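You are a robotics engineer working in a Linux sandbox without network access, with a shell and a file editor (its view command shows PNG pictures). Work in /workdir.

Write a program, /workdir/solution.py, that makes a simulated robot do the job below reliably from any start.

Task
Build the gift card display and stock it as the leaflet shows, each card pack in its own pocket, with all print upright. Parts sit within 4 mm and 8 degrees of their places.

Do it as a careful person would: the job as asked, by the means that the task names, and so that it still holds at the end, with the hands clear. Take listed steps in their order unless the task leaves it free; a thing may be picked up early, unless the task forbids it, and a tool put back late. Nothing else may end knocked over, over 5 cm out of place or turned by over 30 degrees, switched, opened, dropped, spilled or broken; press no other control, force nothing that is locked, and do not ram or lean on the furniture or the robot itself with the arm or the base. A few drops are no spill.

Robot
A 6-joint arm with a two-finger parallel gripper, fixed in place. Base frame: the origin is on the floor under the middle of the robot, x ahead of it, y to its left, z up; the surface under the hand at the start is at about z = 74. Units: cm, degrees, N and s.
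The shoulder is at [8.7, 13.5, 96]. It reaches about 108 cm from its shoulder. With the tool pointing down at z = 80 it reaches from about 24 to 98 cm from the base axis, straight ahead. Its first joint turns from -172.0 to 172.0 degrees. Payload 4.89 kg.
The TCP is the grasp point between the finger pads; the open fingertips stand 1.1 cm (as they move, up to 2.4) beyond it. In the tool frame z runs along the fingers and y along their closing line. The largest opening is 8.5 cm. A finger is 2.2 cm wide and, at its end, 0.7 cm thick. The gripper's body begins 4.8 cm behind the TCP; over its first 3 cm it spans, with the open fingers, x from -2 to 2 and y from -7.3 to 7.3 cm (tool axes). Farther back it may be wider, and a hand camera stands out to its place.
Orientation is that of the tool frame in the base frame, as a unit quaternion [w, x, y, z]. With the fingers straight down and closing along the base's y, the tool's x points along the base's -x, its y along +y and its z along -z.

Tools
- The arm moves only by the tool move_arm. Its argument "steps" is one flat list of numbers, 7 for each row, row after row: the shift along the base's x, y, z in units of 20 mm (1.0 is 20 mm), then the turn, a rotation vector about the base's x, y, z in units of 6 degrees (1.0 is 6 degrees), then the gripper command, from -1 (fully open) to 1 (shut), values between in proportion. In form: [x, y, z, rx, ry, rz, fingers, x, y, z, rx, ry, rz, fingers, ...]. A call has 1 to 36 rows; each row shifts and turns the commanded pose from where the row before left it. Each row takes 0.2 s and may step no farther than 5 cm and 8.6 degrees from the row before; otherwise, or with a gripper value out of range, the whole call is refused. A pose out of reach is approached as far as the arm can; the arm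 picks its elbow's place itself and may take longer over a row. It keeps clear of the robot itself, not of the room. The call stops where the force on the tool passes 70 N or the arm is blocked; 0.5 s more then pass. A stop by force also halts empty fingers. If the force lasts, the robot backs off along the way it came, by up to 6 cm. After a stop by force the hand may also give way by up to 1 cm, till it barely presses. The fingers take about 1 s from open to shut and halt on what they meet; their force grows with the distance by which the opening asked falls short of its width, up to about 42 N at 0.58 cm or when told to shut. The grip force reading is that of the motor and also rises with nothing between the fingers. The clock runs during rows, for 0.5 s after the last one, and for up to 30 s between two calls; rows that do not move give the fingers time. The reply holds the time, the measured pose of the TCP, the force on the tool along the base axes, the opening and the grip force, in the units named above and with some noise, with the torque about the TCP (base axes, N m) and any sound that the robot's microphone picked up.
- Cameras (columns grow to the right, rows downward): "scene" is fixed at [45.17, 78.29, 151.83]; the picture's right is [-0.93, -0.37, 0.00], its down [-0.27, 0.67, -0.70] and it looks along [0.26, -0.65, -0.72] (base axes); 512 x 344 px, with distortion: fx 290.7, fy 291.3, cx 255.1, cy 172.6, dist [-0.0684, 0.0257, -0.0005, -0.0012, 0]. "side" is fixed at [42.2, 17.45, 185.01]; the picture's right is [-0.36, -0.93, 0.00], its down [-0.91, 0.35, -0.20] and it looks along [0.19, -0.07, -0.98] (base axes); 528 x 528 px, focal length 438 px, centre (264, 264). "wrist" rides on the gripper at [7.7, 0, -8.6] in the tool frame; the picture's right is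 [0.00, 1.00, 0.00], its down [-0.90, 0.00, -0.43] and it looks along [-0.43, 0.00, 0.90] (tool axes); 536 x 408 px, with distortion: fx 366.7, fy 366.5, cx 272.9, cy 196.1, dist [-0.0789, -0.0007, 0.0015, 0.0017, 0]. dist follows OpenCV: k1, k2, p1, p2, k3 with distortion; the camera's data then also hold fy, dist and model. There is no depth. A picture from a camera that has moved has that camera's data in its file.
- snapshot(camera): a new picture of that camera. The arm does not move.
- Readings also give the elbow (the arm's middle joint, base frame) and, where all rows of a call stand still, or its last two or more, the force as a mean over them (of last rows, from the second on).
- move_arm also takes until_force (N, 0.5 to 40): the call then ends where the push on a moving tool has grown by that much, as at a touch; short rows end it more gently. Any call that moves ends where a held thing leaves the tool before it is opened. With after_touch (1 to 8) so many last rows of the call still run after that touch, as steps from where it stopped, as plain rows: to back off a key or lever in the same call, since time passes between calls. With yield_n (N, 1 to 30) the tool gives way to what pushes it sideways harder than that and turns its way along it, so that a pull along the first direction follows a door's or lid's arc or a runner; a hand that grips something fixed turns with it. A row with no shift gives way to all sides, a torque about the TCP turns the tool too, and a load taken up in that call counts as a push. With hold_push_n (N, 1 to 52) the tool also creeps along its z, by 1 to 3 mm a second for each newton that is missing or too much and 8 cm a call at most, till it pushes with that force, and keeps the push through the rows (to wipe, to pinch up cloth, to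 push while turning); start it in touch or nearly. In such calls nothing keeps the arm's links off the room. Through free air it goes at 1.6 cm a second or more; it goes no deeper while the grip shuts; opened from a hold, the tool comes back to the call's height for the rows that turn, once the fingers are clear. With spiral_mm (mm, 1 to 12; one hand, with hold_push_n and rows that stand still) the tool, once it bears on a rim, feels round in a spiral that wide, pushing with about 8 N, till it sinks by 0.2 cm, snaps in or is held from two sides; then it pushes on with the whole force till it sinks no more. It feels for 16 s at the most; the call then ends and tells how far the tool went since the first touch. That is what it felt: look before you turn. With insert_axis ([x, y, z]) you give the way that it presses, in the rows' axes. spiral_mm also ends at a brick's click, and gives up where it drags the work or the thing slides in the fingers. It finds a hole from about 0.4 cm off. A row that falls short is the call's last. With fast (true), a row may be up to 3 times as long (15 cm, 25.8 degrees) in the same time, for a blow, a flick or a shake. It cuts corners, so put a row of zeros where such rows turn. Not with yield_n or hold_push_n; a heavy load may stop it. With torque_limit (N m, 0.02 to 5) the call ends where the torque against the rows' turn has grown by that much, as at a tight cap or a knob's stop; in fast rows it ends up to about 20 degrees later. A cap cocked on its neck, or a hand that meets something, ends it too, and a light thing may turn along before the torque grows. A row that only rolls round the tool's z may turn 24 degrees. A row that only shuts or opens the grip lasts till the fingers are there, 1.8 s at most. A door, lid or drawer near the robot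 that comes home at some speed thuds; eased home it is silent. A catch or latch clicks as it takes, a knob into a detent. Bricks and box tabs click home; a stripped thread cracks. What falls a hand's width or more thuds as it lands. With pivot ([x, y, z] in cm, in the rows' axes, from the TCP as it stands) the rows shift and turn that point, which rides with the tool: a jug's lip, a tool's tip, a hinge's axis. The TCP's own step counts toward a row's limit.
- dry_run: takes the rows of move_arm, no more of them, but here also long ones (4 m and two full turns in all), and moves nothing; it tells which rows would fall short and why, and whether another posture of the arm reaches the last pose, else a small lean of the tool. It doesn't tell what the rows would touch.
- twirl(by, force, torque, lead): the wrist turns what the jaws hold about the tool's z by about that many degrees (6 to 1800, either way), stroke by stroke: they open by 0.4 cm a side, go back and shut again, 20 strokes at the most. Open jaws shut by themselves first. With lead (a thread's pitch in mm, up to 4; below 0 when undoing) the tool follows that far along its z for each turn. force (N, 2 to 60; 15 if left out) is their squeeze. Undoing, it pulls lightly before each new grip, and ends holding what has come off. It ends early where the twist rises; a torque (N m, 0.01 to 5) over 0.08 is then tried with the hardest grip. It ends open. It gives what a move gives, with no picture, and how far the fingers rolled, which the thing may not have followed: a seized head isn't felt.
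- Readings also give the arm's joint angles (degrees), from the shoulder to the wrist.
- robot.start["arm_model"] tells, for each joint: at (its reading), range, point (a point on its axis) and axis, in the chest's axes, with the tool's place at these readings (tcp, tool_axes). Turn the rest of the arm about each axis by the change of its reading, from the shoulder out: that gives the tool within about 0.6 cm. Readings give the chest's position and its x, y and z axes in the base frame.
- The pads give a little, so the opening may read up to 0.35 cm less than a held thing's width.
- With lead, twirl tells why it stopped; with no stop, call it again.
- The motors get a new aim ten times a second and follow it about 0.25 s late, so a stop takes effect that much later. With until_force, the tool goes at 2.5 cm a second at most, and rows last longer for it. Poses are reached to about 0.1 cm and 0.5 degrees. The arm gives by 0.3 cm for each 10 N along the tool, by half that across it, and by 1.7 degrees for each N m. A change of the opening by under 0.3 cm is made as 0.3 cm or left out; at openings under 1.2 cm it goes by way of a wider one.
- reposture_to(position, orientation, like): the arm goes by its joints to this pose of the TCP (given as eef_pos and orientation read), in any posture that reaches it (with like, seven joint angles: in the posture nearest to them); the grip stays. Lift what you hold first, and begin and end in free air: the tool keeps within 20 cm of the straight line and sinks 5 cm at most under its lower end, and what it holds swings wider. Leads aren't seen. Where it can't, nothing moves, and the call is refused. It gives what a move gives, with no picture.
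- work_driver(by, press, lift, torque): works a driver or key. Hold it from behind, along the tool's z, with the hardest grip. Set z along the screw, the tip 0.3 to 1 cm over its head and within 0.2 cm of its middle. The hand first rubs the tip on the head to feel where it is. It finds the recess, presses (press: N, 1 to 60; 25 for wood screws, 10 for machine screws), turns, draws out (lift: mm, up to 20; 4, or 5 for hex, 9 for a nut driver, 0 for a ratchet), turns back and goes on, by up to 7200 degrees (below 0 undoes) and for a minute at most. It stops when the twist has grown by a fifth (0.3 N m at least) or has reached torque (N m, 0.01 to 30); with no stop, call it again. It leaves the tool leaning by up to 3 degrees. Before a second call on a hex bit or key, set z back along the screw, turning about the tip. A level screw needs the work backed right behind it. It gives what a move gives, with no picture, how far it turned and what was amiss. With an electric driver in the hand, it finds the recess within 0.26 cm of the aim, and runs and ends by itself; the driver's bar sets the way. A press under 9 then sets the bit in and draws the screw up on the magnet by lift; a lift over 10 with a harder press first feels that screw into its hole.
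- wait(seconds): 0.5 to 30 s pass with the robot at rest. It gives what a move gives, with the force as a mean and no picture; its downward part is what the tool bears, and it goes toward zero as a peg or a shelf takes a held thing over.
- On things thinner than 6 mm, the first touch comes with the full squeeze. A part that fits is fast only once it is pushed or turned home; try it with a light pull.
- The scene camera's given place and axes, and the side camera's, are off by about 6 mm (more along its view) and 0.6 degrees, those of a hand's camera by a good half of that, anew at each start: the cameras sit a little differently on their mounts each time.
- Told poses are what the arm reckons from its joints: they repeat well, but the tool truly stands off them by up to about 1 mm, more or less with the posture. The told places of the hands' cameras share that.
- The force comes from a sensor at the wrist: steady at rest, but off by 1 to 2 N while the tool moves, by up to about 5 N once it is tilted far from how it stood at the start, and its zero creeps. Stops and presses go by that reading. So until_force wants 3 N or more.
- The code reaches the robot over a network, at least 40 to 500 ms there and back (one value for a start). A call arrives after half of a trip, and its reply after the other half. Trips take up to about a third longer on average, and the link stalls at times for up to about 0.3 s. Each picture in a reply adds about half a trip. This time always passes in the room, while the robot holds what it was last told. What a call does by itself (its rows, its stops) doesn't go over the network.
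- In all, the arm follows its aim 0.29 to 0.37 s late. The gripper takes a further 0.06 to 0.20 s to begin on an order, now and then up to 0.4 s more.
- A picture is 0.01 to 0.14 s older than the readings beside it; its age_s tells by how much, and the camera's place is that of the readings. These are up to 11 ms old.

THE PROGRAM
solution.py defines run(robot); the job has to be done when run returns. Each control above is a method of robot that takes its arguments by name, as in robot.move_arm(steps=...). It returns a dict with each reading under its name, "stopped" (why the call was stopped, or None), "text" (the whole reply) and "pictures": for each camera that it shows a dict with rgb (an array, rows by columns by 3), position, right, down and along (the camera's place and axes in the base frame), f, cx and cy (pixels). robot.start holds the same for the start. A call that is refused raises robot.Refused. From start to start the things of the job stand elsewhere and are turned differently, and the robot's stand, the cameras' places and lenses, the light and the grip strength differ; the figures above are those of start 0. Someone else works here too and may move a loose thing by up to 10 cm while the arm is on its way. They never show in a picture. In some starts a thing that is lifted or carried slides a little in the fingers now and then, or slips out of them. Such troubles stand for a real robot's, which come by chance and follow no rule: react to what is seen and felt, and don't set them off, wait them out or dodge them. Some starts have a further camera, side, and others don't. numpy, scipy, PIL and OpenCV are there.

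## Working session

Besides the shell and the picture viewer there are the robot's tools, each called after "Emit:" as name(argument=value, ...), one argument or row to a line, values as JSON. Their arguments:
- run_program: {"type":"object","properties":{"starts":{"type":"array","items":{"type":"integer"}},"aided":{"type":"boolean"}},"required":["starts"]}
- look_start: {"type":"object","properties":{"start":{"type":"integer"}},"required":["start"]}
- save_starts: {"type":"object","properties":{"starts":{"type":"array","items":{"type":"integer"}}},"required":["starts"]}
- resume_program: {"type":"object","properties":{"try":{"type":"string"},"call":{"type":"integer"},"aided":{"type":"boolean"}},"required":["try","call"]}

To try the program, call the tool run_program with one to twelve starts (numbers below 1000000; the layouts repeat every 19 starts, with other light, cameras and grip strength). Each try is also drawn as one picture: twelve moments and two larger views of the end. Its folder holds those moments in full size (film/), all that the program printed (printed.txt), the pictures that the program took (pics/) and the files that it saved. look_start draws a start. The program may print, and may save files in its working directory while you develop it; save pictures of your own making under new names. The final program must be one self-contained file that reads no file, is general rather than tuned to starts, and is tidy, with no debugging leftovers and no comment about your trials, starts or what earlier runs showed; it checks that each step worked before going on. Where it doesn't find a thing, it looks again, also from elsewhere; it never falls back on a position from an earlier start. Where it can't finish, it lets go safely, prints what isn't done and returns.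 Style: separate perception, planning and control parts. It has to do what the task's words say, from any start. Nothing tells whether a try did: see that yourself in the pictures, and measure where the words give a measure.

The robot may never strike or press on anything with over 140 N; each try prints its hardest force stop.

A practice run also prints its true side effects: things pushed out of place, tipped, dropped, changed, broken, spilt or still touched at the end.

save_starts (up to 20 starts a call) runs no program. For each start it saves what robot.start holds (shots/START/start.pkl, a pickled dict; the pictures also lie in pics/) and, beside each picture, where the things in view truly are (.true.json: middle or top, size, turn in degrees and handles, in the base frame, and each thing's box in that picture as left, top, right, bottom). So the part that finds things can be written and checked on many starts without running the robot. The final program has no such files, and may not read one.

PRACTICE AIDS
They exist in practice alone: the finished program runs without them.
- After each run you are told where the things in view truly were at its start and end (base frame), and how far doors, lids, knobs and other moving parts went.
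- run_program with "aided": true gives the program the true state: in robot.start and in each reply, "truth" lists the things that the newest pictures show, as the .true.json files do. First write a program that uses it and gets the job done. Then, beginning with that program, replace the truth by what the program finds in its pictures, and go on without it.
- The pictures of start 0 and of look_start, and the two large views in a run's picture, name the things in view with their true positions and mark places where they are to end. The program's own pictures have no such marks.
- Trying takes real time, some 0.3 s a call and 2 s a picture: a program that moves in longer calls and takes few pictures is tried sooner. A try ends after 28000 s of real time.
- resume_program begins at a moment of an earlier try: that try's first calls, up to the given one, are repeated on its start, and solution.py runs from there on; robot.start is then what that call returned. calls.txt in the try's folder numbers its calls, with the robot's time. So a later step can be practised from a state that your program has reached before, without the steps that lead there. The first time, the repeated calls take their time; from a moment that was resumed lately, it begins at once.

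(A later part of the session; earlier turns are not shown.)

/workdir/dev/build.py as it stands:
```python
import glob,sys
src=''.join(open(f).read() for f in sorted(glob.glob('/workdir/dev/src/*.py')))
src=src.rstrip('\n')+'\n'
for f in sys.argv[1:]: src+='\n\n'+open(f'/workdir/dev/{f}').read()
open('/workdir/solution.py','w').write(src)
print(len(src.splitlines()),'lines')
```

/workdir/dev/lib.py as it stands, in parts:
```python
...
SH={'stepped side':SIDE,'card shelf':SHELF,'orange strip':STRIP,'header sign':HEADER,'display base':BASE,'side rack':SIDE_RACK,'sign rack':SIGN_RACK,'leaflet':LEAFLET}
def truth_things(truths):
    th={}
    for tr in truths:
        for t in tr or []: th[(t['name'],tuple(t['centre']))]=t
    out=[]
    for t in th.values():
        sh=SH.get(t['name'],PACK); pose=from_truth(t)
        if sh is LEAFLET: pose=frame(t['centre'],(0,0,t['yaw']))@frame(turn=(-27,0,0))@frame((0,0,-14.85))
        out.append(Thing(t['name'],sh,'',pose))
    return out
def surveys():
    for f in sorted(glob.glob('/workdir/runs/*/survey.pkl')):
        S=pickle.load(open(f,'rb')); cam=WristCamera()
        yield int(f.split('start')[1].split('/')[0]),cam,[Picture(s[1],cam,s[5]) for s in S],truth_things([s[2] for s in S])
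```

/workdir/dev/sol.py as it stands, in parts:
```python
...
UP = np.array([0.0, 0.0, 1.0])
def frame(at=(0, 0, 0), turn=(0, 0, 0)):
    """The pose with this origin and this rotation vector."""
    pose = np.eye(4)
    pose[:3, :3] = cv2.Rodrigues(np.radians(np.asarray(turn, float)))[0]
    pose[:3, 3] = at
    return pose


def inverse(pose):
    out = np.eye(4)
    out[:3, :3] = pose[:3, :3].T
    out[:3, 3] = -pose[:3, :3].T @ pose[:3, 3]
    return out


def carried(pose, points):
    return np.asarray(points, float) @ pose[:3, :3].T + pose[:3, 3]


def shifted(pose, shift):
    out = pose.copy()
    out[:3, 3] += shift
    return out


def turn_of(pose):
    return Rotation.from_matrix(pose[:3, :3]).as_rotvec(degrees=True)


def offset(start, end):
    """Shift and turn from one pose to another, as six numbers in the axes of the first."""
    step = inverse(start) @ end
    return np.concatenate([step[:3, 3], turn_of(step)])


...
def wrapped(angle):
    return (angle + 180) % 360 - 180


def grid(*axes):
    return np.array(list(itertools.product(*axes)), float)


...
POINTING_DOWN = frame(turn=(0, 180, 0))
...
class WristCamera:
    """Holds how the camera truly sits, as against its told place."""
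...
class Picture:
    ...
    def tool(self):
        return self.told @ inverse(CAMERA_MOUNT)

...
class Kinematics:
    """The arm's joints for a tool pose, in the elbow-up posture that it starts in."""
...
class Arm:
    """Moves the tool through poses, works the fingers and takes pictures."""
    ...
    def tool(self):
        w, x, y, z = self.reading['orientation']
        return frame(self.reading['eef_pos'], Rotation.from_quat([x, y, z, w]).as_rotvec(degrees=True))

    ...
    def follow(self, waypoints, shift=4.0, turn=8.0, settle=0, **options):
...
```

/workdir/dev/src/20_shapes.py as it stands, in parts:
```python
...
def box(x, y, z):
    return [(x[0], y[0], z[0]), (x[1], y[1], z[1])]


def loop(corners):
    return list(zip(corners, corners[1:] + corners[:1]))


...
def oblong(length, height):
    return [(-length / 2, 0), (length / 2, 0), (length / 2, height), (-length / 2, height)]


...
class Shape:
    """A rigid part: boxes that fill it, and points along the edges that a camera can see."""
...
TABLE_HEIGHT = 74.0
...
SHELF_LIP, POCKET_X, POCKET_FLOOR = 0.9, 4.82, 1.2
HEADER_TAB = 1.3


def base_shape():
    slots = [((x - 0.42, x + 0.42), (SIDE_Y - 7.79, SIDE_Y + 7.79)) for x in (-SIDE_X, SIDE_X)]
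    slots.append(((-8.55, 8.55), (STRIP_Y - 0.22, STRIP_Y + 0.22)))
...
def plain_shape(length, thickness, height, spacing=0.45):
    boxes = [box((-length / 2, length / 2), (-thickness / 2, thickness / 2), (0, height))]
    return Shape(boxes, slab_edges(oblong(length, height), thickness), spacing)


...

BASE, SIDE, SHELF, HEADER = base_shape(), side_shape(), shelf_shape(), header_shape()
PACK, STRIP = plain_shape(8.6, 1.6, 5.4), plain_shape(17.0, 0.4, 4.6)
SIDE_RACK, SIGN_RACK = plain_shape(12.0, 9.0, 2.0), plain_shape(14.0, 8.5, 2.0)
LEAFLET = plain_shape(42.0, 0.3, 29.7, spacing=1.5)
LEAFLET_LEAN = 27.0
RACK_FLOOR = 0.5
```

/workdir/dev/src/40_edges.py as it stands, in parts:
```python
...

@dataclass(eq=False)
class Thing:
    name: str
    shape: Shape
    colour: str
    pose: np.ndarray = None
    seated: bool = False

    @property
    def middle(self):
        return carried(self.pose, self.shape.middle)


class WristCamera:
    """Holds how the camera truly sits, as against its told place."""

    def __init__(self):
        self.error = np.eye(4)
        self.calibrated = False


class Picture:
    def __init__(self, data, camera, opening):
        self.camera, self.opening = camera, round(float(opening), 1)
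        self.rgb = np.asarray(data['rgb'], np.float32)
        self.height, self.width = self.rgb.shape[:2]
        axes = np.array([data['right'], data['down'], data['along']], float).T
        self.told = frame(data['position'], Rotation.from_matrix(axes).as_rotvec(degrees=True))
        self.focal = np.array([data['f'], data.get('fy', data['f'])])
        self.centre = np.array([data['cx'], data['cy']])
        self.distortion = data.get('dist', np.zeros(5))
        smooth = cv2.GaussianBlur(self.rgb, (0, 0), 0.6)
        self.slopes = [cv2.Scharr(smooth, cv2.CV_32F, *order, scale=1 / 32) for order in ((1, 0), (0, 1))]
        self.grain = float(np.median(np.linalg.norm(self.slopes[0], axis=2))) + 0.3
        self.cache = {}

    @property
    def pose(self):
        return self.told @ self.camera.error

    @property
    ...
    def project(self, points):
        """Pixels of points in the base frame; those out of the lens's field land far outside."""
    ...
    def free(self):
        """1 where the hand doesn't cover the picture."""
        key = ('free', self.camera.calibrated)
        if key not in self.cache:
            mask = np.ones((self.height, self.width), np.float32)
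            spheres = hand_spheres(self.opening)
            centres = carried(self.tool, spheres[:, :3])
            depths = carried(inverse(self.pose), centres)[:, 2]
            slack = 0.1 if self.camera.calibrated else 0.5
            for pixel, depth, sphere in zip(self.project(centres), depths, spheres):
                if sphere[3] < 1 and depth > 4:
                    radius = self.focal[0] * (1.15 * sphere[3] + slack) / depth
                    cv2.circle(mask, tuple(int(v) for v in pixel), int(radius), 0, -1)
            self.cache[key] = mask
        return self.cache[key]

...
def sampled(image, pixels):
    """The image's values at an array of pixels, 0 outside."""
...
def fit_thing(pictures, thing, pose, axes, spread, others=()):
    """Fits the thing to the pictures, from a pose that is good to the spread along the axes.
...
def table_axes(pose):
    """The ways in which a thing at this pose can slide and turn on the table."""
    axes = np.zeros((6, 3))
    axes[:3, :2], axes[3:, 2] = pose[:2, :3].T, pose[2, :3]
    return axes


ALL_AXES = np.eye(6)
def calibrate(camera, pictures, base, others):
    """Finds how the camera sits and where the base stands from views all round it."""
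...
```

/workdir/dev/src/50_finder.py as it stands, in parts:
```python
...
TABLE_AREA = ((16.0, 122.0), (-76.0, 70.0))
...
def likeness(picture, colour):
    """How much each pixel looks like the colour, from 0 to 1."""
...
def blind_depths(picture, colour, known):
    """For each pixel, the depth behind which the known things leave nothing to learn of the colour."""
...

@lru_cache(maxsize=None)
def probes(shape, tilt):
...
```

View /workdir/view/a.png

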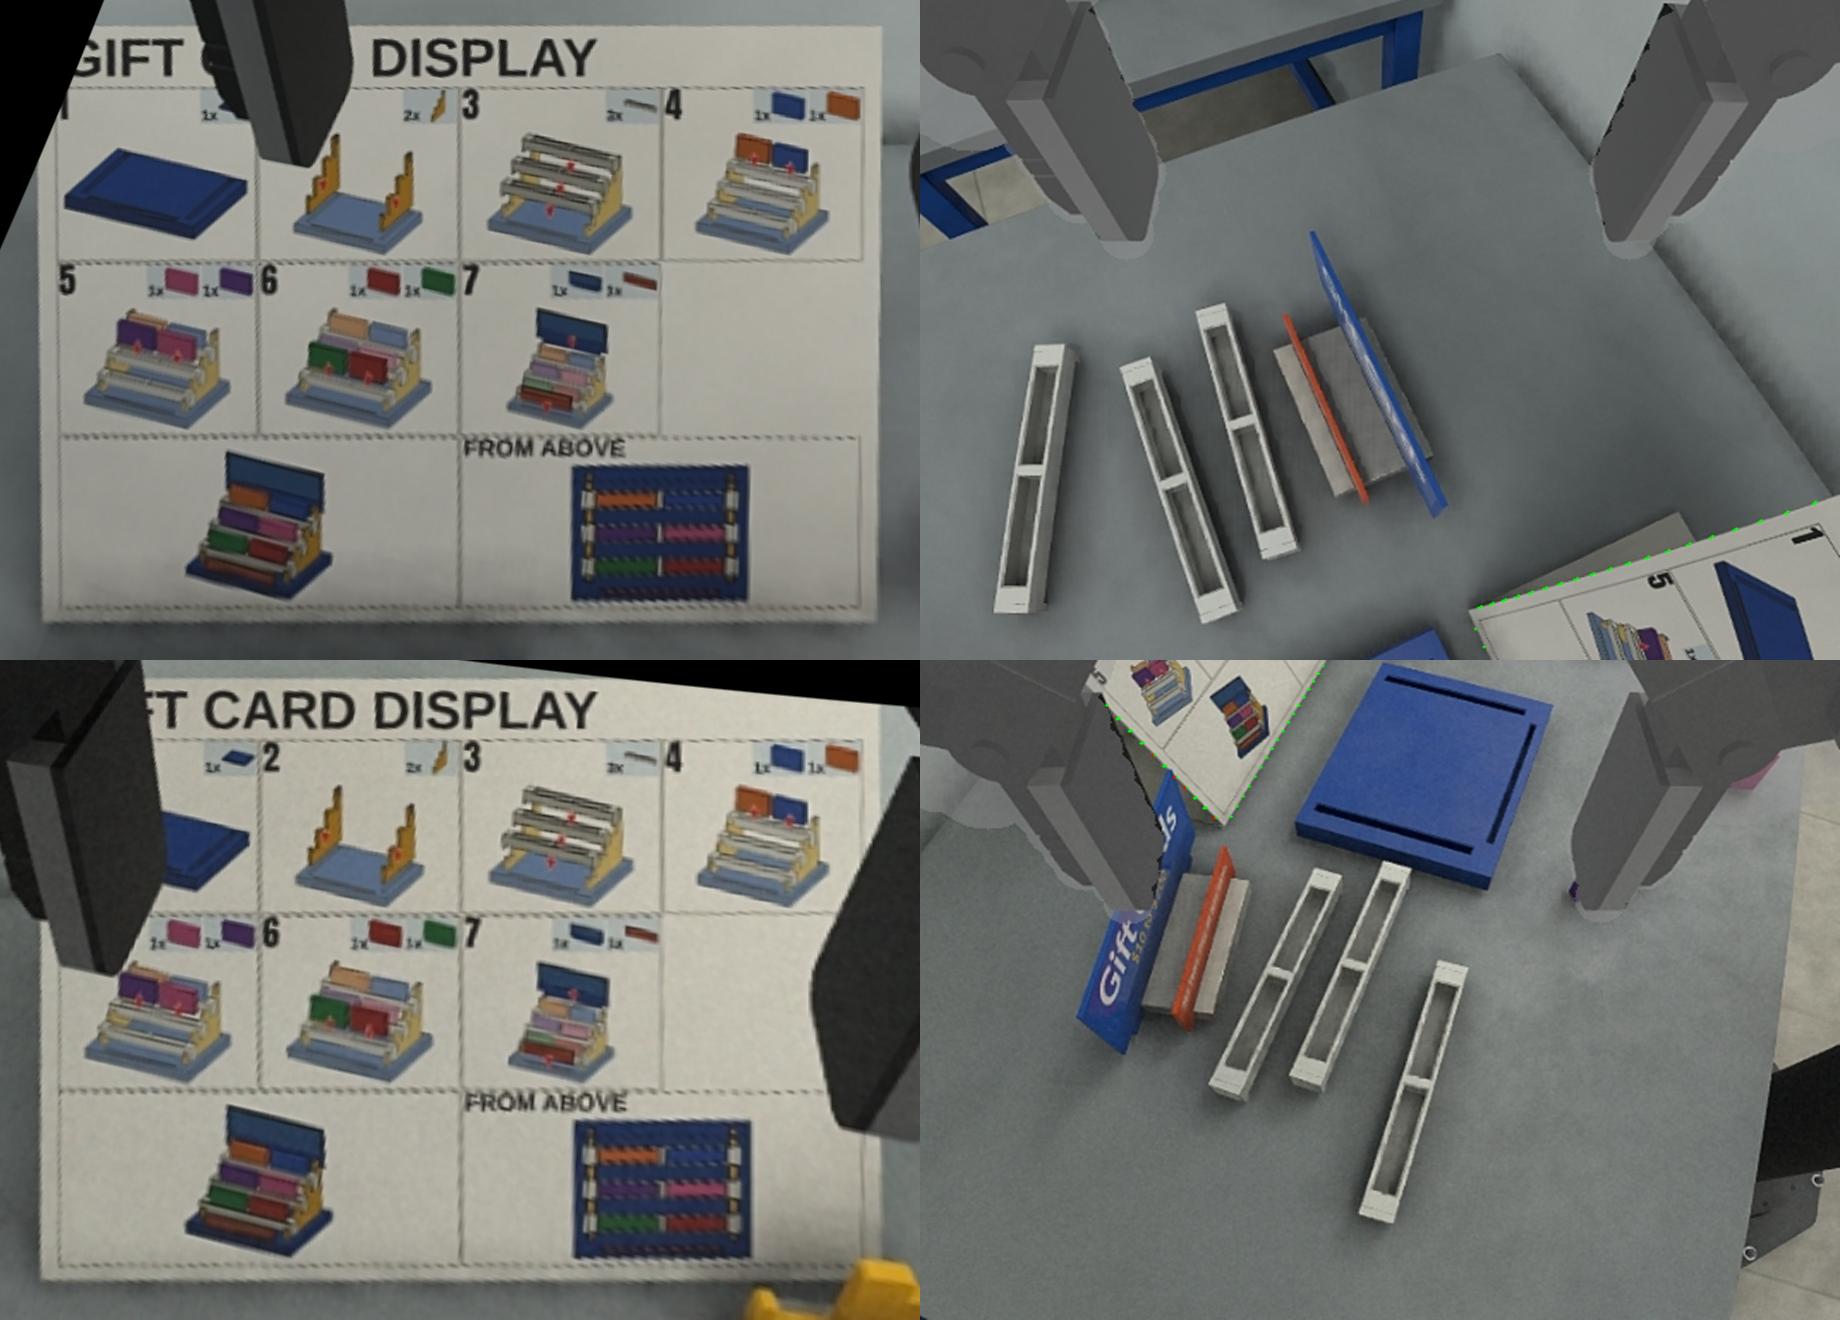

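```bash
cd /workdir/dev && python3 - <<'E'
p='src/20_shapes.py'; s=open(p).read()
s=s.replace('''BASE, SIDE, SHELF, HEADER = base''','''def leaflet_shape():
    plan = [(PLAN_MIDDLE[0] + x * PLAN_SCALE, -0.15, PLAN_MIDDLE[1] + y * PLAN_SCALE)
            for x, y in ((-12.5, -9.7), (12.5, -9.7), (12.5, 9.7), (-12.5, 9.7))]
    sheet = [(x, -0.15, z) for x, z in oblong(42.0, 29.7)]
    return Shape([box((-21, 21), (-0.15, 0.15), (0, 29.7))], loop(sheet) + loop(plan), spacing=1.0)


BASE, SIDE, SHELF, HEADER = base''')
s=s.replace('''LEAFLET = plain_shape(42.0, 0.3, 29.7, spacing=1.5)
LEAFLET_LEAN = 27.0
RACK_FLOOR = 0.5
''','''LEAFLET = leaflet_shape()
''')
s=s.replace('''HEADER_TAB = 1.3
''','''HEADER_TAB = 1.3
RACK_FLOOR = 0.5
LEAFLET_REST = frame((0, 0, 0.45), (-30, 0, 0))
PLAN_MIDDLE, PLAN_SCALE = (10.08, 4.43), 0.354
''')
open(p,'w').write(s)
p='src/40_edges.py'; s=open(p).read()
s=s.replace("slack = 0.1 if","slack = 0.17 if")
open(p,'w').write(s)
p='src/50_finder.py'; s=open(p).read()
s=s[:s.index('@lru_cache')]+'''@dataclass
class Pattern:
    """A pose of rest over the table's origin, and the probes that tell it.

    A probe is a colour, a height, spots in x and y, and a weight: below 0 where the colour must be absent.
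    """
    rest: np.ndarray
    probes: list
    symmetric: bool


@lru_cache(maxsize=None)
def resting_pattern(shape, colour, tilt=(0, 0, 0), raised=0.0):
    rest = frame(turn=tilt)
    corners = carried(rest, shape.skin)
    low, high = corners.min(0), corners.max(0)
    rest[:3, 3] = -(low[0] + high[0]) / 2, -(low[1] + high[1]) / 2, raised - low[2]
    tall, reach = high[2] - low[2], (high - low)[:2] / 2 + 1.6
    spots = grid(*(np.arange(-extent // 0.25, extent // 0.25 + 1) * 0.25 for extent in reach))
    heights = raised + np.linspace(tall - 0.2, 0.3 + 3 * raised, 1 if shape is SHELF or tall < 3 else 4)
    random, probes = np.random.default_rng(0), []
    for height in np.roll(heights, len(heights) // 2):
        gaps = shape.gaps(carried(inverse(rest), np.column_stack([spots, np.full(len(spots), height)])))
        for chosen, weight in ((gaps < 0.16, 1.0), ((gaps > 0.7) & (gaps < 1.5), -0.6)):
            probes.append((colour, height, random.permutation(spots[chosen])[:90], weight / len(heights)))
    return Pattern(rest, probes, shape is not SIDE)


def leaflet_pattern():
    """The leaflet's blue drawings, the white paper between them and the bare table at its foot."""
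    rows = [('white', 5.0, [(-19, -15), (-4, 4), (16, 19)], 0.3), ('blue', 5.0, [(-19, -15), (-4, 4), (16, 19)], -0.2),
            ('blue', 7.3, [(6, 14)], 0.2), ('blue', 1.6, [(6, 14)], 0.2), ('blue', 21.4, [(-18, -12.5)], 0.15),
            ('white', 11.0, [(11, 19)], 0.15), ('white', 5.0, [(-24, -22), (22, 24)], -0.2)]
    probes = [('white', 0.0, grid(np.arange(-20, 20.0), [-2.5, -1.5]), -0.2)]
    for colour, rise, stretches, weight in reversed(rows):
        points = carried(LEAFLET_REST, grid(np.concatenate([np.arange(*part, 0.5) for part in stretches]), [0], [rise]))
        probes.insert(0, (colour, points[0, 2], points[:, :2], weight))
    return Pattern(LEAFLET_REST, probes, False)


class Scan:
    """How likely a colour is at each spot over the table, by what all the pictures show there."""

    CELL, MARGIN = 0.5, 70

    def __init__(self, pictures, known, area=TABLE_AREA):
        self.pictures, self.known = pictures, known
        self.xs, self.ys = (np.arange(low, high, self.CELL) for low, high in area)
        self.blind, self.layers = {}, {}

    def layer(self, colour, height):
        if colour not in self.blind:
            self.blind[colour] = [blind_depths(picture, colour, self.known) for picture in self.pictures]
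        if (colour, height) not in self.layers:
            points = np.stack(np.broadcast_arrays(self.xs[:, None], self.ys, TABLE_HEIGHT + height), -1)
            total, count = np.full(points.shape[:2], 0.05), 0.25
            for picture, blind in zip(self.pictures, self.blind[colour]):
                pixels = picture.project(points)
                seen = sampled(blind, pixels) > np.maximum((points - picture.pose[:3, 3]) @ picture.pose[:3, 2], 1)
                total, count = total + seen * sampled(likeness(picture, colour), pixels), count + seen
            self.layers[colour, height] = np.pad((total / count).astype(np.float32), self.MARGIN)
        return self.layers[colour, height]

    def guesses(self, pattern, count=3):
        """The best (score, pose) pairs for the pattern, placed anywhere and turned in any way."""
        margin, first = self.MARGIN, self.layer(*pattern.probes[0][:2])
        likely = cv2.dilate(first, np.ones((11, 11) if pattern.rest is LEAFLET_REST else (5, 5))) > 0.4
        cells = np.flatnonzero(np.pad(likely[margin:-margin, margin:-margin], margin))
        cells = cells[::1 + len(cells) // 6000]
        yaws, stride = np.arange(-180, 180, 5), first.shape[1]
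        scores = np.zeros((len(yaws), len(cells)), np.float32)
        for colour, height, spots, weight in pattern.probes:
            layer = self.layer(colour, height).ravel()
            for row, yaw in enumerate(yaws):
                steps = np.rint(spots @ frame(turn=yaw * UP)[:2, :2].T / self.CELL).astype(int) @ (stride, 1)
                scores[row] += weight * layer[cells[:, None] + steps].mean(1)
        places = np.column_stack([self.xs[cells // stride - margin], self.ys[cells % stride - margin]])
        found = []
        while len(found) < count and scores.size and scores.max() > 0.12:
            row, cell = np.unravel_index(scores.argmax(), scores.shape)
            pose = frame((*places[cell], TABLE_HEIGHT), yaws[row] * UP) @ pattern.rest
            found.append((float(scores[row, cell]), pose))
            turned = np.abs(wrapped(yaws - yaws[row]))
            alike = (np.minimum(turned, 180 - turned) if pattern.symmetric else turned) < 12
            scores[np.ix_(alike, np.linalg.norm(places - places[cell], axis=1) < 2.0)] = 0
        return found


'''
open(p,'w').write(s)
p='lib.py'; s=open(p).read()
s=s.replace("pose=frame(t['centre'],(0,0,t['yaw']))@frame(turn=(-27,0,0))@frame((0,0,-14.85))","pose=frame((*t['centre'][:2],74),(0,0,t['yaw']))@frame((0,-9.55,0))@LEAFLET_REST")
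s+='''CO={'stepped side':'yellow','card shelf':'white','orange strip':'coral','header sign':'blue','display base':'blue','leaflet':'white'}
def err(pose,T,name,shape):
    best=None
    for t in T:
        if t.name!=name: continue
        o=offset(t.pose,pose)
        if shape is not SIDE and abs(o[5])>90: o=offset(t.pose,pose@frame(turn=(0,0,180)))
        if best is None or np.linalg.norm(o[:3])<np.linalg.norm(best[:3]): best=o
    return best
'''
open(p,'w').write(s)
E
cat > t5.py <<'E'
from lib import *
import time
for n,cam,P,T in surveys():
    if len(sys.argv)>1 and str(n) not in sys.argv[1:]: continue
    t0=time.time(); known=[]; line=f'{n}: '
    for name in ['display base','leaflet','header sign','stepped side','stepped side','orange strip']+['card shelf']*3+[c+' card pack' for c in 'red orange green blue purple pink'.split()]:
        shape=SH.get(name,PACK); col=CO.get(name,name.split()[0])
        pat=leaflet_pattern() if shape is LEAFLET else resting_pattern(shape,col,(0,0,0),0.5 if shape in(SIDE,HEADER,STRIP) else 0)
        g=Scan(P,known).guesses(pat,4)
        if not g: line+=f'[{name} NONE] '; continue
        th=Thing(name,shape,col,g[0][1])
        if shape is BASE:
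            fits=[fit_thing(P[9:10],th,g[0][1]@frame(turn=a*UP),ALL_AXES,(1.5,1.5,1,1,1,5)) for a in (0,180)]
            th.pose=max(fits,key=lambda f:f.support).pose; th.pose=frame((*th.pose[:2,3],74),(0,0,turn_of(th.pose)[2])); line+=f'({fits[0].support:.2f} {fits[1].support:.2f}) '
            line+=str(calibrate(cam,P,th,[]))+' '; sup=[0,0]
        else:
            axes,spread=(np.column_stack([table_axes(g[0][1]),ALL_AXES[:,3]]),(1.5,1.5,7,2)) if shape in (HEADER,STRIP,SIDE,LEAFLET) else (table_axes(g[0][1]),(1.3,1.3,8))
            fits=sorted([fit_thing(P,th,p,axes,spread,known) for s,p in g if s>0.75*g[0][0]],key=lambda f:-f.support); th.pose=fits[0].pose
            sup=[fits[0].support]+[f.support for f in fits if np.linalg.norm(f.pose[:3,3]-th.pose[:3,3])>0.7]+[0]
        e=err(th.pose,T,name,shape); known.append(th)
        bad=e is not None and (np.abs(e[:2]).max()>.3 or abs(e[5])>1.5)
        line+=f'{g[0][0]*100:.0f}/{sup[0]*100:.0f}'+(f'/{sup[1]*100:.0f}' if sup[1] else '')+(f'[{name} {e[[0,1,5]].round(1)}]' if bad else '')+' '
    print(line,round(time.time()-t0,1),flush=True)
E
export OMP_NUM_THREADS=1 OPENBLAS_NUM_THREADS=1; (python3 t5.py 20 21 22 23 24 25 26 27 > /tmp/o1 & sleep 1; python3 t5.py 28 29 30 31 32 33 34 35 > /tmp/o2; wait); cat /tmp/o1 /tmp/o2
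```

```text
20: (0.77 0.60) True 88/0 86/89 42/72/30[header sign [0.  0.3 0.3]] 63/77/73 65/76/38 68/77/44 83/94/90 83/90/86 81/87/54 72/86/24 79/85/41 77/85/41 71/91/41 77/85/42 81/91/47  25.7
21: (0.86 0.70) True 89/0 85/95 44/62/27 60/72/70 48/70/35 63/62/33 82/91/86 71/91/86 71/86/59 73/81 71/84/32 73/83 82/94/41 74/83 76/91  24.3
22: (0.62 0.90) True 90/0 87/86 42/74/34[header sign [-0.   0.3  0.1]] 64/83/77 61/77/29 71/67/45 81/92/88 77/88/88 77/88/58 69/74 80/92 79/80 75/85/33 74/89 81/92  23.4
23: (0.58 0.85) True 89/0 88/96/71 47/64/40 63/83/54 39/30/22[stepped side [  -1.7   -1.5 -131.5]] 65/74/49 84/94/93 84/93/93 84/93/58 77/93 76/94 79/90/44 79/92 78/89/43 71/97  23.1
24: (0.74 0.82) True 92/0 84/91/70 44/78/32 68/79/76 69/77 75/72/36 85/86/84 85/84/83 85/84/58 79/75 77/90 81/84 80/78 72/92 79/90  21.9
25: (0.57 0.79) True 90/0 90/92/75 46/75/37[header sign [ 0.2  0.4 -0.2]] 63/85/74 64/76/36 70/69/29[orange strip [ 0.2  0.6 -0.3]] 88/94/94 87/94/91 88/92/61 73/96 78/97/50 67/93/36 80/86/40 77/81 77/94  22.6
26: (0.60 0.84) True 91/0 85/88/64 43/74/31 61/80/76 62/78/27 75/75/58 83/95/90 83/90/87 83/87/61 75/87 75/94 70/92 79/85/50 72/88 75/90/43  22.8
27: (0.82 0.66) True 87/0 87/95 50/80/36 63/83/77 65/79 77/78/43 86/92/91 86/91/90 78/91/60 74/93 79/89 80/90/48 81/90/45 75/89 78/87  21.6
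28: (0.69 0.80) True 90/0 88/91 44/79/38 58/82/76 59/88/32 71/78/56 86/95/87 85/88/86 86/86/61 81/91 69/96 69/97 79/97 73/94 77/88  23.7
29: (0.65 0.94) True 89/0 85/92 42/72/31 63/69/66 65/68/33 74/75/42 75/89/88 74/88/84 74/84/61 77/82 76/80/32 76/75/35 79/88 78/80/41 82/85/35  24.4
30: (0.66 0.86) True 89/0 83/90 42/70/31[header sign [ 0.1  0.4 -0. ]] 61/69/68 62/68/20 72/69/28 81/91/89 81/89/88 81/88/54 80/83 71/88 79/79/42 76/88/42 76/84 79/96  23.0
31: (0.69 0.80) True 90/0 87/86 44/79/28[header sign [0.  0.3 0.5]] 61/77/73 60/79/41 64/68/33 86/87/87 86/87/86 82/86/57 82/84 75/91 79/90/47 78/88/29 73/89 81/90/49  22.1
32: (0.60 0.86) True 91/0 89/93 43/77/12 61/76/69 63/74/36 70/75/52 83/95/93 82/93/92 82/92/56 79/93 69/92/48 71/80 80/88 78/88/43 74/89  22.0
33: (0.80 0.72) True 89/0 78/96/34 46/77/36 64/84/81 65/84/30 69/75/47 87/95/92 87/92/90 79/90/65 80/86/44 78/92 78/90 81/86 80/88/35 81/95  23.4
34: (0.60 0.84) True 90/0 87/92 46/75/26[header sign [0.  0.3 0.2]] 65/82/80 62/80/20 69/75/29 82/92/91 82/91/88 77/89/62 79/88/41 75/88 74/87/45 79/88/24 81/85/52 73/92/38  24.7
35: (0.86 0.66) True 90/0 83/97/78 44/78/23[header sign [-0.   0.3 -0.2]] 59/76/71 61/76/35 66/73/50 86/95/94 86/94/91 85/91/67 78/90 74/91 78/87/34 76/92/45 76/86 79/91  23.6
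```

```bash
cd /workdir/dev && cat > f_prec.py <<'E'
def run(robot):
    K=Kinematics(robot.start); cam=WristCamera(); arm=Arm(robot,K,cam)
    np.set_printoptions(precision=2,suppress=True)
    def e(T): return np.concatenate([arm.tool[:3,3]-T[:3,3],turn_of(arm.tool@inverse(T))])
    def rows(r,**k): arm.reading=robot.move_arm(steps=[float(v) for x in r for v in [*x,-1]],**k)
    for T in (frame((60,5,100),(0,0,30))@POINTING_DOWN,frame((72,-10,100),(0,0,-80))@POINTING_DOWN):
        arm.follow([T],settle=2); print('arrive',e(T))
        rows([[0]*6]*3); print('still ',e(T))
        arm.reading=robot.wait(seconds=1); print('wait  ',e(T))
        for k in range(3):
            d=-e(T); rows([[*(d[:3]/2),*(d[3:]/6)],[0]*6]); print('corr  ',e(T))
        for k in range(3):
            rows([[0,0,-.15,0,0,0]]*4,until_force=8); T=shifted(T,-1.2*UP); print('down  ',e(T),arm.reading['ft_force'],arm.reading['time'])
        for k in range(2):
            rows([[0.02,0,0,0,0,0]]); T=shifted(T,(.04,0,0)); print('x+.04 ',e(T))
    print(arm.reading['text'])
E
python3 build.py f_prec.py
```

```text
931 lines
```

Emit:
run_program(
  starts=[20,21],
  aided=true,
)

```text
start 20: the program ran to its end; ended at 32 s after 22 calls; force stops 0; side effects: none; picture: runs/007_start20/film.png
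truly, at the start (base frame, cm): stepped side middle [76.7, -25.8, 81.9], turned -99.0 degrees; stepped side middle [81.6, -26.6, 81.9], turned -99.0 degrees; card shelf middle [56.1, 10.0, 75.6], turned -100.0 degrees; card shelf middle [68.6, 29.0, 75.6], turned -87.0 degrees; card shelf middle [76.6, 24.4, 75.6], turned -100.0 degrees; green card pack middle [68.8, -42.8, 76.7], turned 151.0 degrees; red card pack middle [88.8, -2.4, 76.7], turned 76.0 degrees; purple card pack middle [55.4, -14.4, 76.7], turned -97.0 degrees; pink card pack middle [58.8, -37.0, 76.7], turned -112.0 degrees; orange card pack middle [69.0, -21.6, 76.7], turned -98.0 degrees; blue card pack middle [79.5, -45.9, 76.7], turned -122.0 degrees; orange strip middle [85.0, 23.3, 76.8], turned -98.0 degrees; header sign middle [89.2, 22.8, 79.8], turned -98.0 degrees; display base middle [72.5, -3.0, 75.3], turned -90.0 degrees
truly, at the end (base frame, cm): stepped side middle [76.7, -25.8, 81.9], turned -99.0 degrees; stepped side middle [81.6, -26.6, 81.9], turned -99.0 degrees; card shelf middle [56.1, 10.0, 75.6], turned -100.0 degrees; card shelf middle [68.6, 29.0, 75.6], turned -87.0 degrees; card shelf middle [76.6, 24.4, 75.6], turned -100.0 degrees; green card pack middle [68.8, -42.8, 76.7], turned 151.0 degrees; red card pack middle [88.8, -2.4, 76.7], turned 76.0 degrees; purple card pack middle [55.4, -14.4, 76.7], turned -97.0 degrees; pink card pack middle [58.8, -37.0, 76.7], turned -112.0 degrees; orange card pack middle [69.0, -21.6, 76.7], turned -98.0 degrees; blue card pack middle [79.5, -45.9, 76.7], turned -122.0 degrees; orange strip middle [85.0, 23.3, 76.8], turned -98.0 degrees; header sign middle [89.2, 22.8, 79.8], turned -98.0 degrees; display base middle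 [72.5, -3.0, 75.3], turned -90.0 degrees; side rack middle [79.2, -26.2, 75.0], turned -99.0 degrees; leaflet middle [105.4, 0.0, 87.3], turned -89.0 degrees
arrive [-0.03  0.03 -0.03 -0.    0.   -0.2 ]
still  [-0.04  0.02 -0.03 -0.    0.   -0.2 ]
wait   [-0.04  0.02 -0.03 -0.    0.   -0.2 ]
corr   [ 0.1  -0.06  0.07  0.   -0.    0.27]
corr   [-0.06  0.02 -0.02 -0.    0.   -0.2 ]
corr   [ 0.04  0.06 -0.03  0.   -0.    0.27]
down   [ 0.01  0.07 -0.01  0.   -0.    0.27] [-0.7, 0.0, 0.0] 10.4
down   [ 0.    0.07 -0.07  0.   -0.    0.27] [0.0, 0.6, 0.1] 11.9
down   [ 0.01  0.08  0.01  0.   -0.    0.27] [-0.3, 0.1, 0.2] 13.4
x+.04  [-0.04  0.08  0.02  0.   -0.    0.27]
x+.04  [ 0.05  0.02  0.01 -0.03  0.11  0.27]
arrive [-0.05  0.05 -0.02 -0.5   0.12 -0.1 ]
still  [-0.05  0.05 -0.03 -0.5   0.12 -0.1 ]
wait   [-0.05  0.05 -0.02 -0.5   0.12 -0.1 ]
corr   [-0.02 -0.05  0.    0.26 -0.22 -0.1 ]
corr   [ 0.09 -0.01  0.01  0.06  0.25 -0.02]
corr   [-0.04  0.01  0.04  0.26 -0.22 -0.02]
down   [-0.04  0.04  0.03  0.26 -0.22 -0.02] [-0.2, 0.2, -0.2] 27.4
down   [-0.03  0.03  0.    0.26 -0.22 -0.02] [-0.2, 0.2, 0.1] 28.9
down   [-0.05  0.02  0.06  0.26 -0.22 -0.02] [-0.4, -0.5, 0.0] 30.5
x+.04  [-0.1   0.02  0.06  0.26 -0.22 -0.02]
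x+.04  [-0.05  0.05  0.06  0.18 -0.15 -0.02]
time: 32.3
eef_pos: [72.03, -9.95, 96.46]
orientation: [0.0, 0.643, 0.766, 0.002]
ft_force: [-0.5, -0.4, -0.8]
ft_torque: [0.05, -0.06, 0.0]
width: 8.51
gripper_force: 0.0
joint angles: [-20.2, 25.9, 0.0, 84.3, 110.4, 89.7, 59.8]
elbow: [23.69, -5.8, 134.19]
joints allow a turn about the tool's z of: [110.0, -230.0]
chest position: [-0.01, -0.01, 96.0]
chest axes: [[1.0, 0.0, 0.0], [0.0, 1.0, 0.0], [0.0, 0.0, 1.0]]

start 21: the program ran to its end; ended at 42 s after 22 calls; force stops 0; side effects: none; picture: runs/007_start21/film.png
truly, at the start (base frame, cm): stepped side middle [91.0, -24.0, 81.9], turned -105.0 degrees; stepped side middle [95.8, -25.3, 81.9], turned -105.0 degrees; card shelf middle [55.1, 30.8, 75.6], turned -150.0 degrees; card shelf middle [60.1, 8.1, 75.6], turned -103.0 degrees; card shelf middle [73.1, 33.5, 75.6], turned -73.0 degrees; green card pack middle [78.0, -11.5, 76.7], turned -151.0 degrees; red card pack middle [93.4, 16.3, 76.7], turned -113.0 degrees; purple card pack middle [59.0, -8.9, 76.7], turned 122.0 degrees; pink card pack middle [77.3, -20.3, 76.7], turned 105.0 degrees; orange card pack middle [90.2, -9.4, 76.7], turned -98.0 degrees; blue card pack middle [49.2, -27.4, 76.7], turned 98.0 degrees; orange strip middle [90.4, 39.7, 76.8], turned -86.0 degrees; header sign middle [94.7, 40.0, 79.8], turned -86.0 degrees
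truly, at the end (base frame, cm): stepped side middle [91.0, -24.0, 81.9], turned -105.0 degrees; stepped side middle [95.8, -25.3, 81.9], turned -105.0 degrees; card shelf middle [55.1, 30.8, 75.6], turned -150.0 degrees; card shelf middle [60.1, 8.1, 75.6], turned -103.0 degrees; card shelf middle [73.1, 33.5, 75.6], turned -73.0 degrees; green card pack middle [78.0, -11.5, 76.7], turned -151.0 degrees; red card pack middle [93.4, 16.3, 76.7], turned -113.0 degrees; purple card pack middle [59.0, -8.9, 76.7], turned 122.0 degrees; pink card pack middle [77.3, -20.3, 76.7], turned 105.0 degrees; orange card pack middle [90.2, -9.4, 76.7], turned -98.0 degrees; blue card pack middle [49.2, -27.4, 76.7], turned 98.0 degrees; orange strip middle [90.4, 39.7, 76.8], turned -86.0 degrees; header sign middle [94.7, 40.0, 79.8], turned -86.0 degrees; display base middle [77.5, 7.0, 75.3], turned -90.0 degrees; side rack middle [93.4, -24.7, 75.0], turned -105.0 degrees; leaflet middle [109.3, 5.4, 87.3], turned -93.0 degrees
arrive [ 0.02 -0.04 -0.01 -0.06  0.22 -0.34]
still  [ 0.01 -0.02 -0.01 -0.06  0.22 -0.34]
wait   [ 0.01 -0.02 -0.01 -0.06  0.22 -0.34]
corr   [-0.01 -0.03 -0.01  0.04 -0.58  0.27]
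corr   [ 0.05  0.07 -0.03 -0.17  0.19  0.16]
corr   [ 0.01 -0.04  0.08 -0.06  0.22 -0.34]
down   [-0.01 -0.02  0.02 -0.06  0.22 -0.34] [0.3, -0.9, 0.2] 13.6
down   [ 0.02 -0.04  0.09 -0.06  0.22 -0.34] [0.8, -0.4, 0.0] 15.5
down   [-0.02  0.01  0.02 -0.06  0.22 -0.34] [0.3, 0.0, 0.4] 17.4
x+.04  [-0.07  0.01  0.03 -0.06  0.22 -0.34]
x+.04  [-0.03 -0.04  0.03 -0.06  0.22 -0.34]
arrive [-0.06 -0.02 -0.02  0.18 -0.15  0.14]
still  [-0.06 -0.01 -0.02  0.18 -0.15  0.14]
wait   [-0.06 -0.01 -0.02  0.18 -0.15  0.14]
corr   [-0.05  0.   -0.02 -0.34  0.13  0.23]
corr   [ 0.11  0.01 -0.01  0.1  -0.24 -0.34]
corr   [-0.05 -0.03 -0.01  0.1  -0.24  0.23]
down   [-0.07 -0.02  0.05 -0.34  0.13  0.23] [0.2, -0.2, 0.0] 35.2
down   [-0.08 -0.04  0.04 -0.34  0.13  0.23] [0.3, 0.0, 0.2] 37.0
down   [-0.08 -0.04  0.1  -0.34  0.13  0.23] [0.8, -0.6, 0.2] 38.9
x+.04  [-0.07  0.07  0.01 -0.34  0.13  0.23]
x+.04  [-0.01  0.   -0.01 -0.34  0.13  0.23]
time: 41.5
eef_pos: [72.07, -10.0, 96.39]
orientation: [0.001, 0.641, 0.767, -0.003]
ft_force: [0.8, 0.3, -0.1]
ft_torque: [-0.05, 0.11, 0.0]
width: 8.53
gripper_force: 0.0
joint angles: [-20.1, 26.1, 0.0, 84.1, 110.2, 90.3, 59.8]
elbow: [23.81, -5.8, 134.21]
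joints allow a turn about the tool's z of: [110.0, -230.0]
chest position: [0.02, -0.01, 96.0]
chest axes: [[1.0, 0.0, 0.0], [0.0, 1.0, 0.0], [0.0, 0.0, 1.0]]
```

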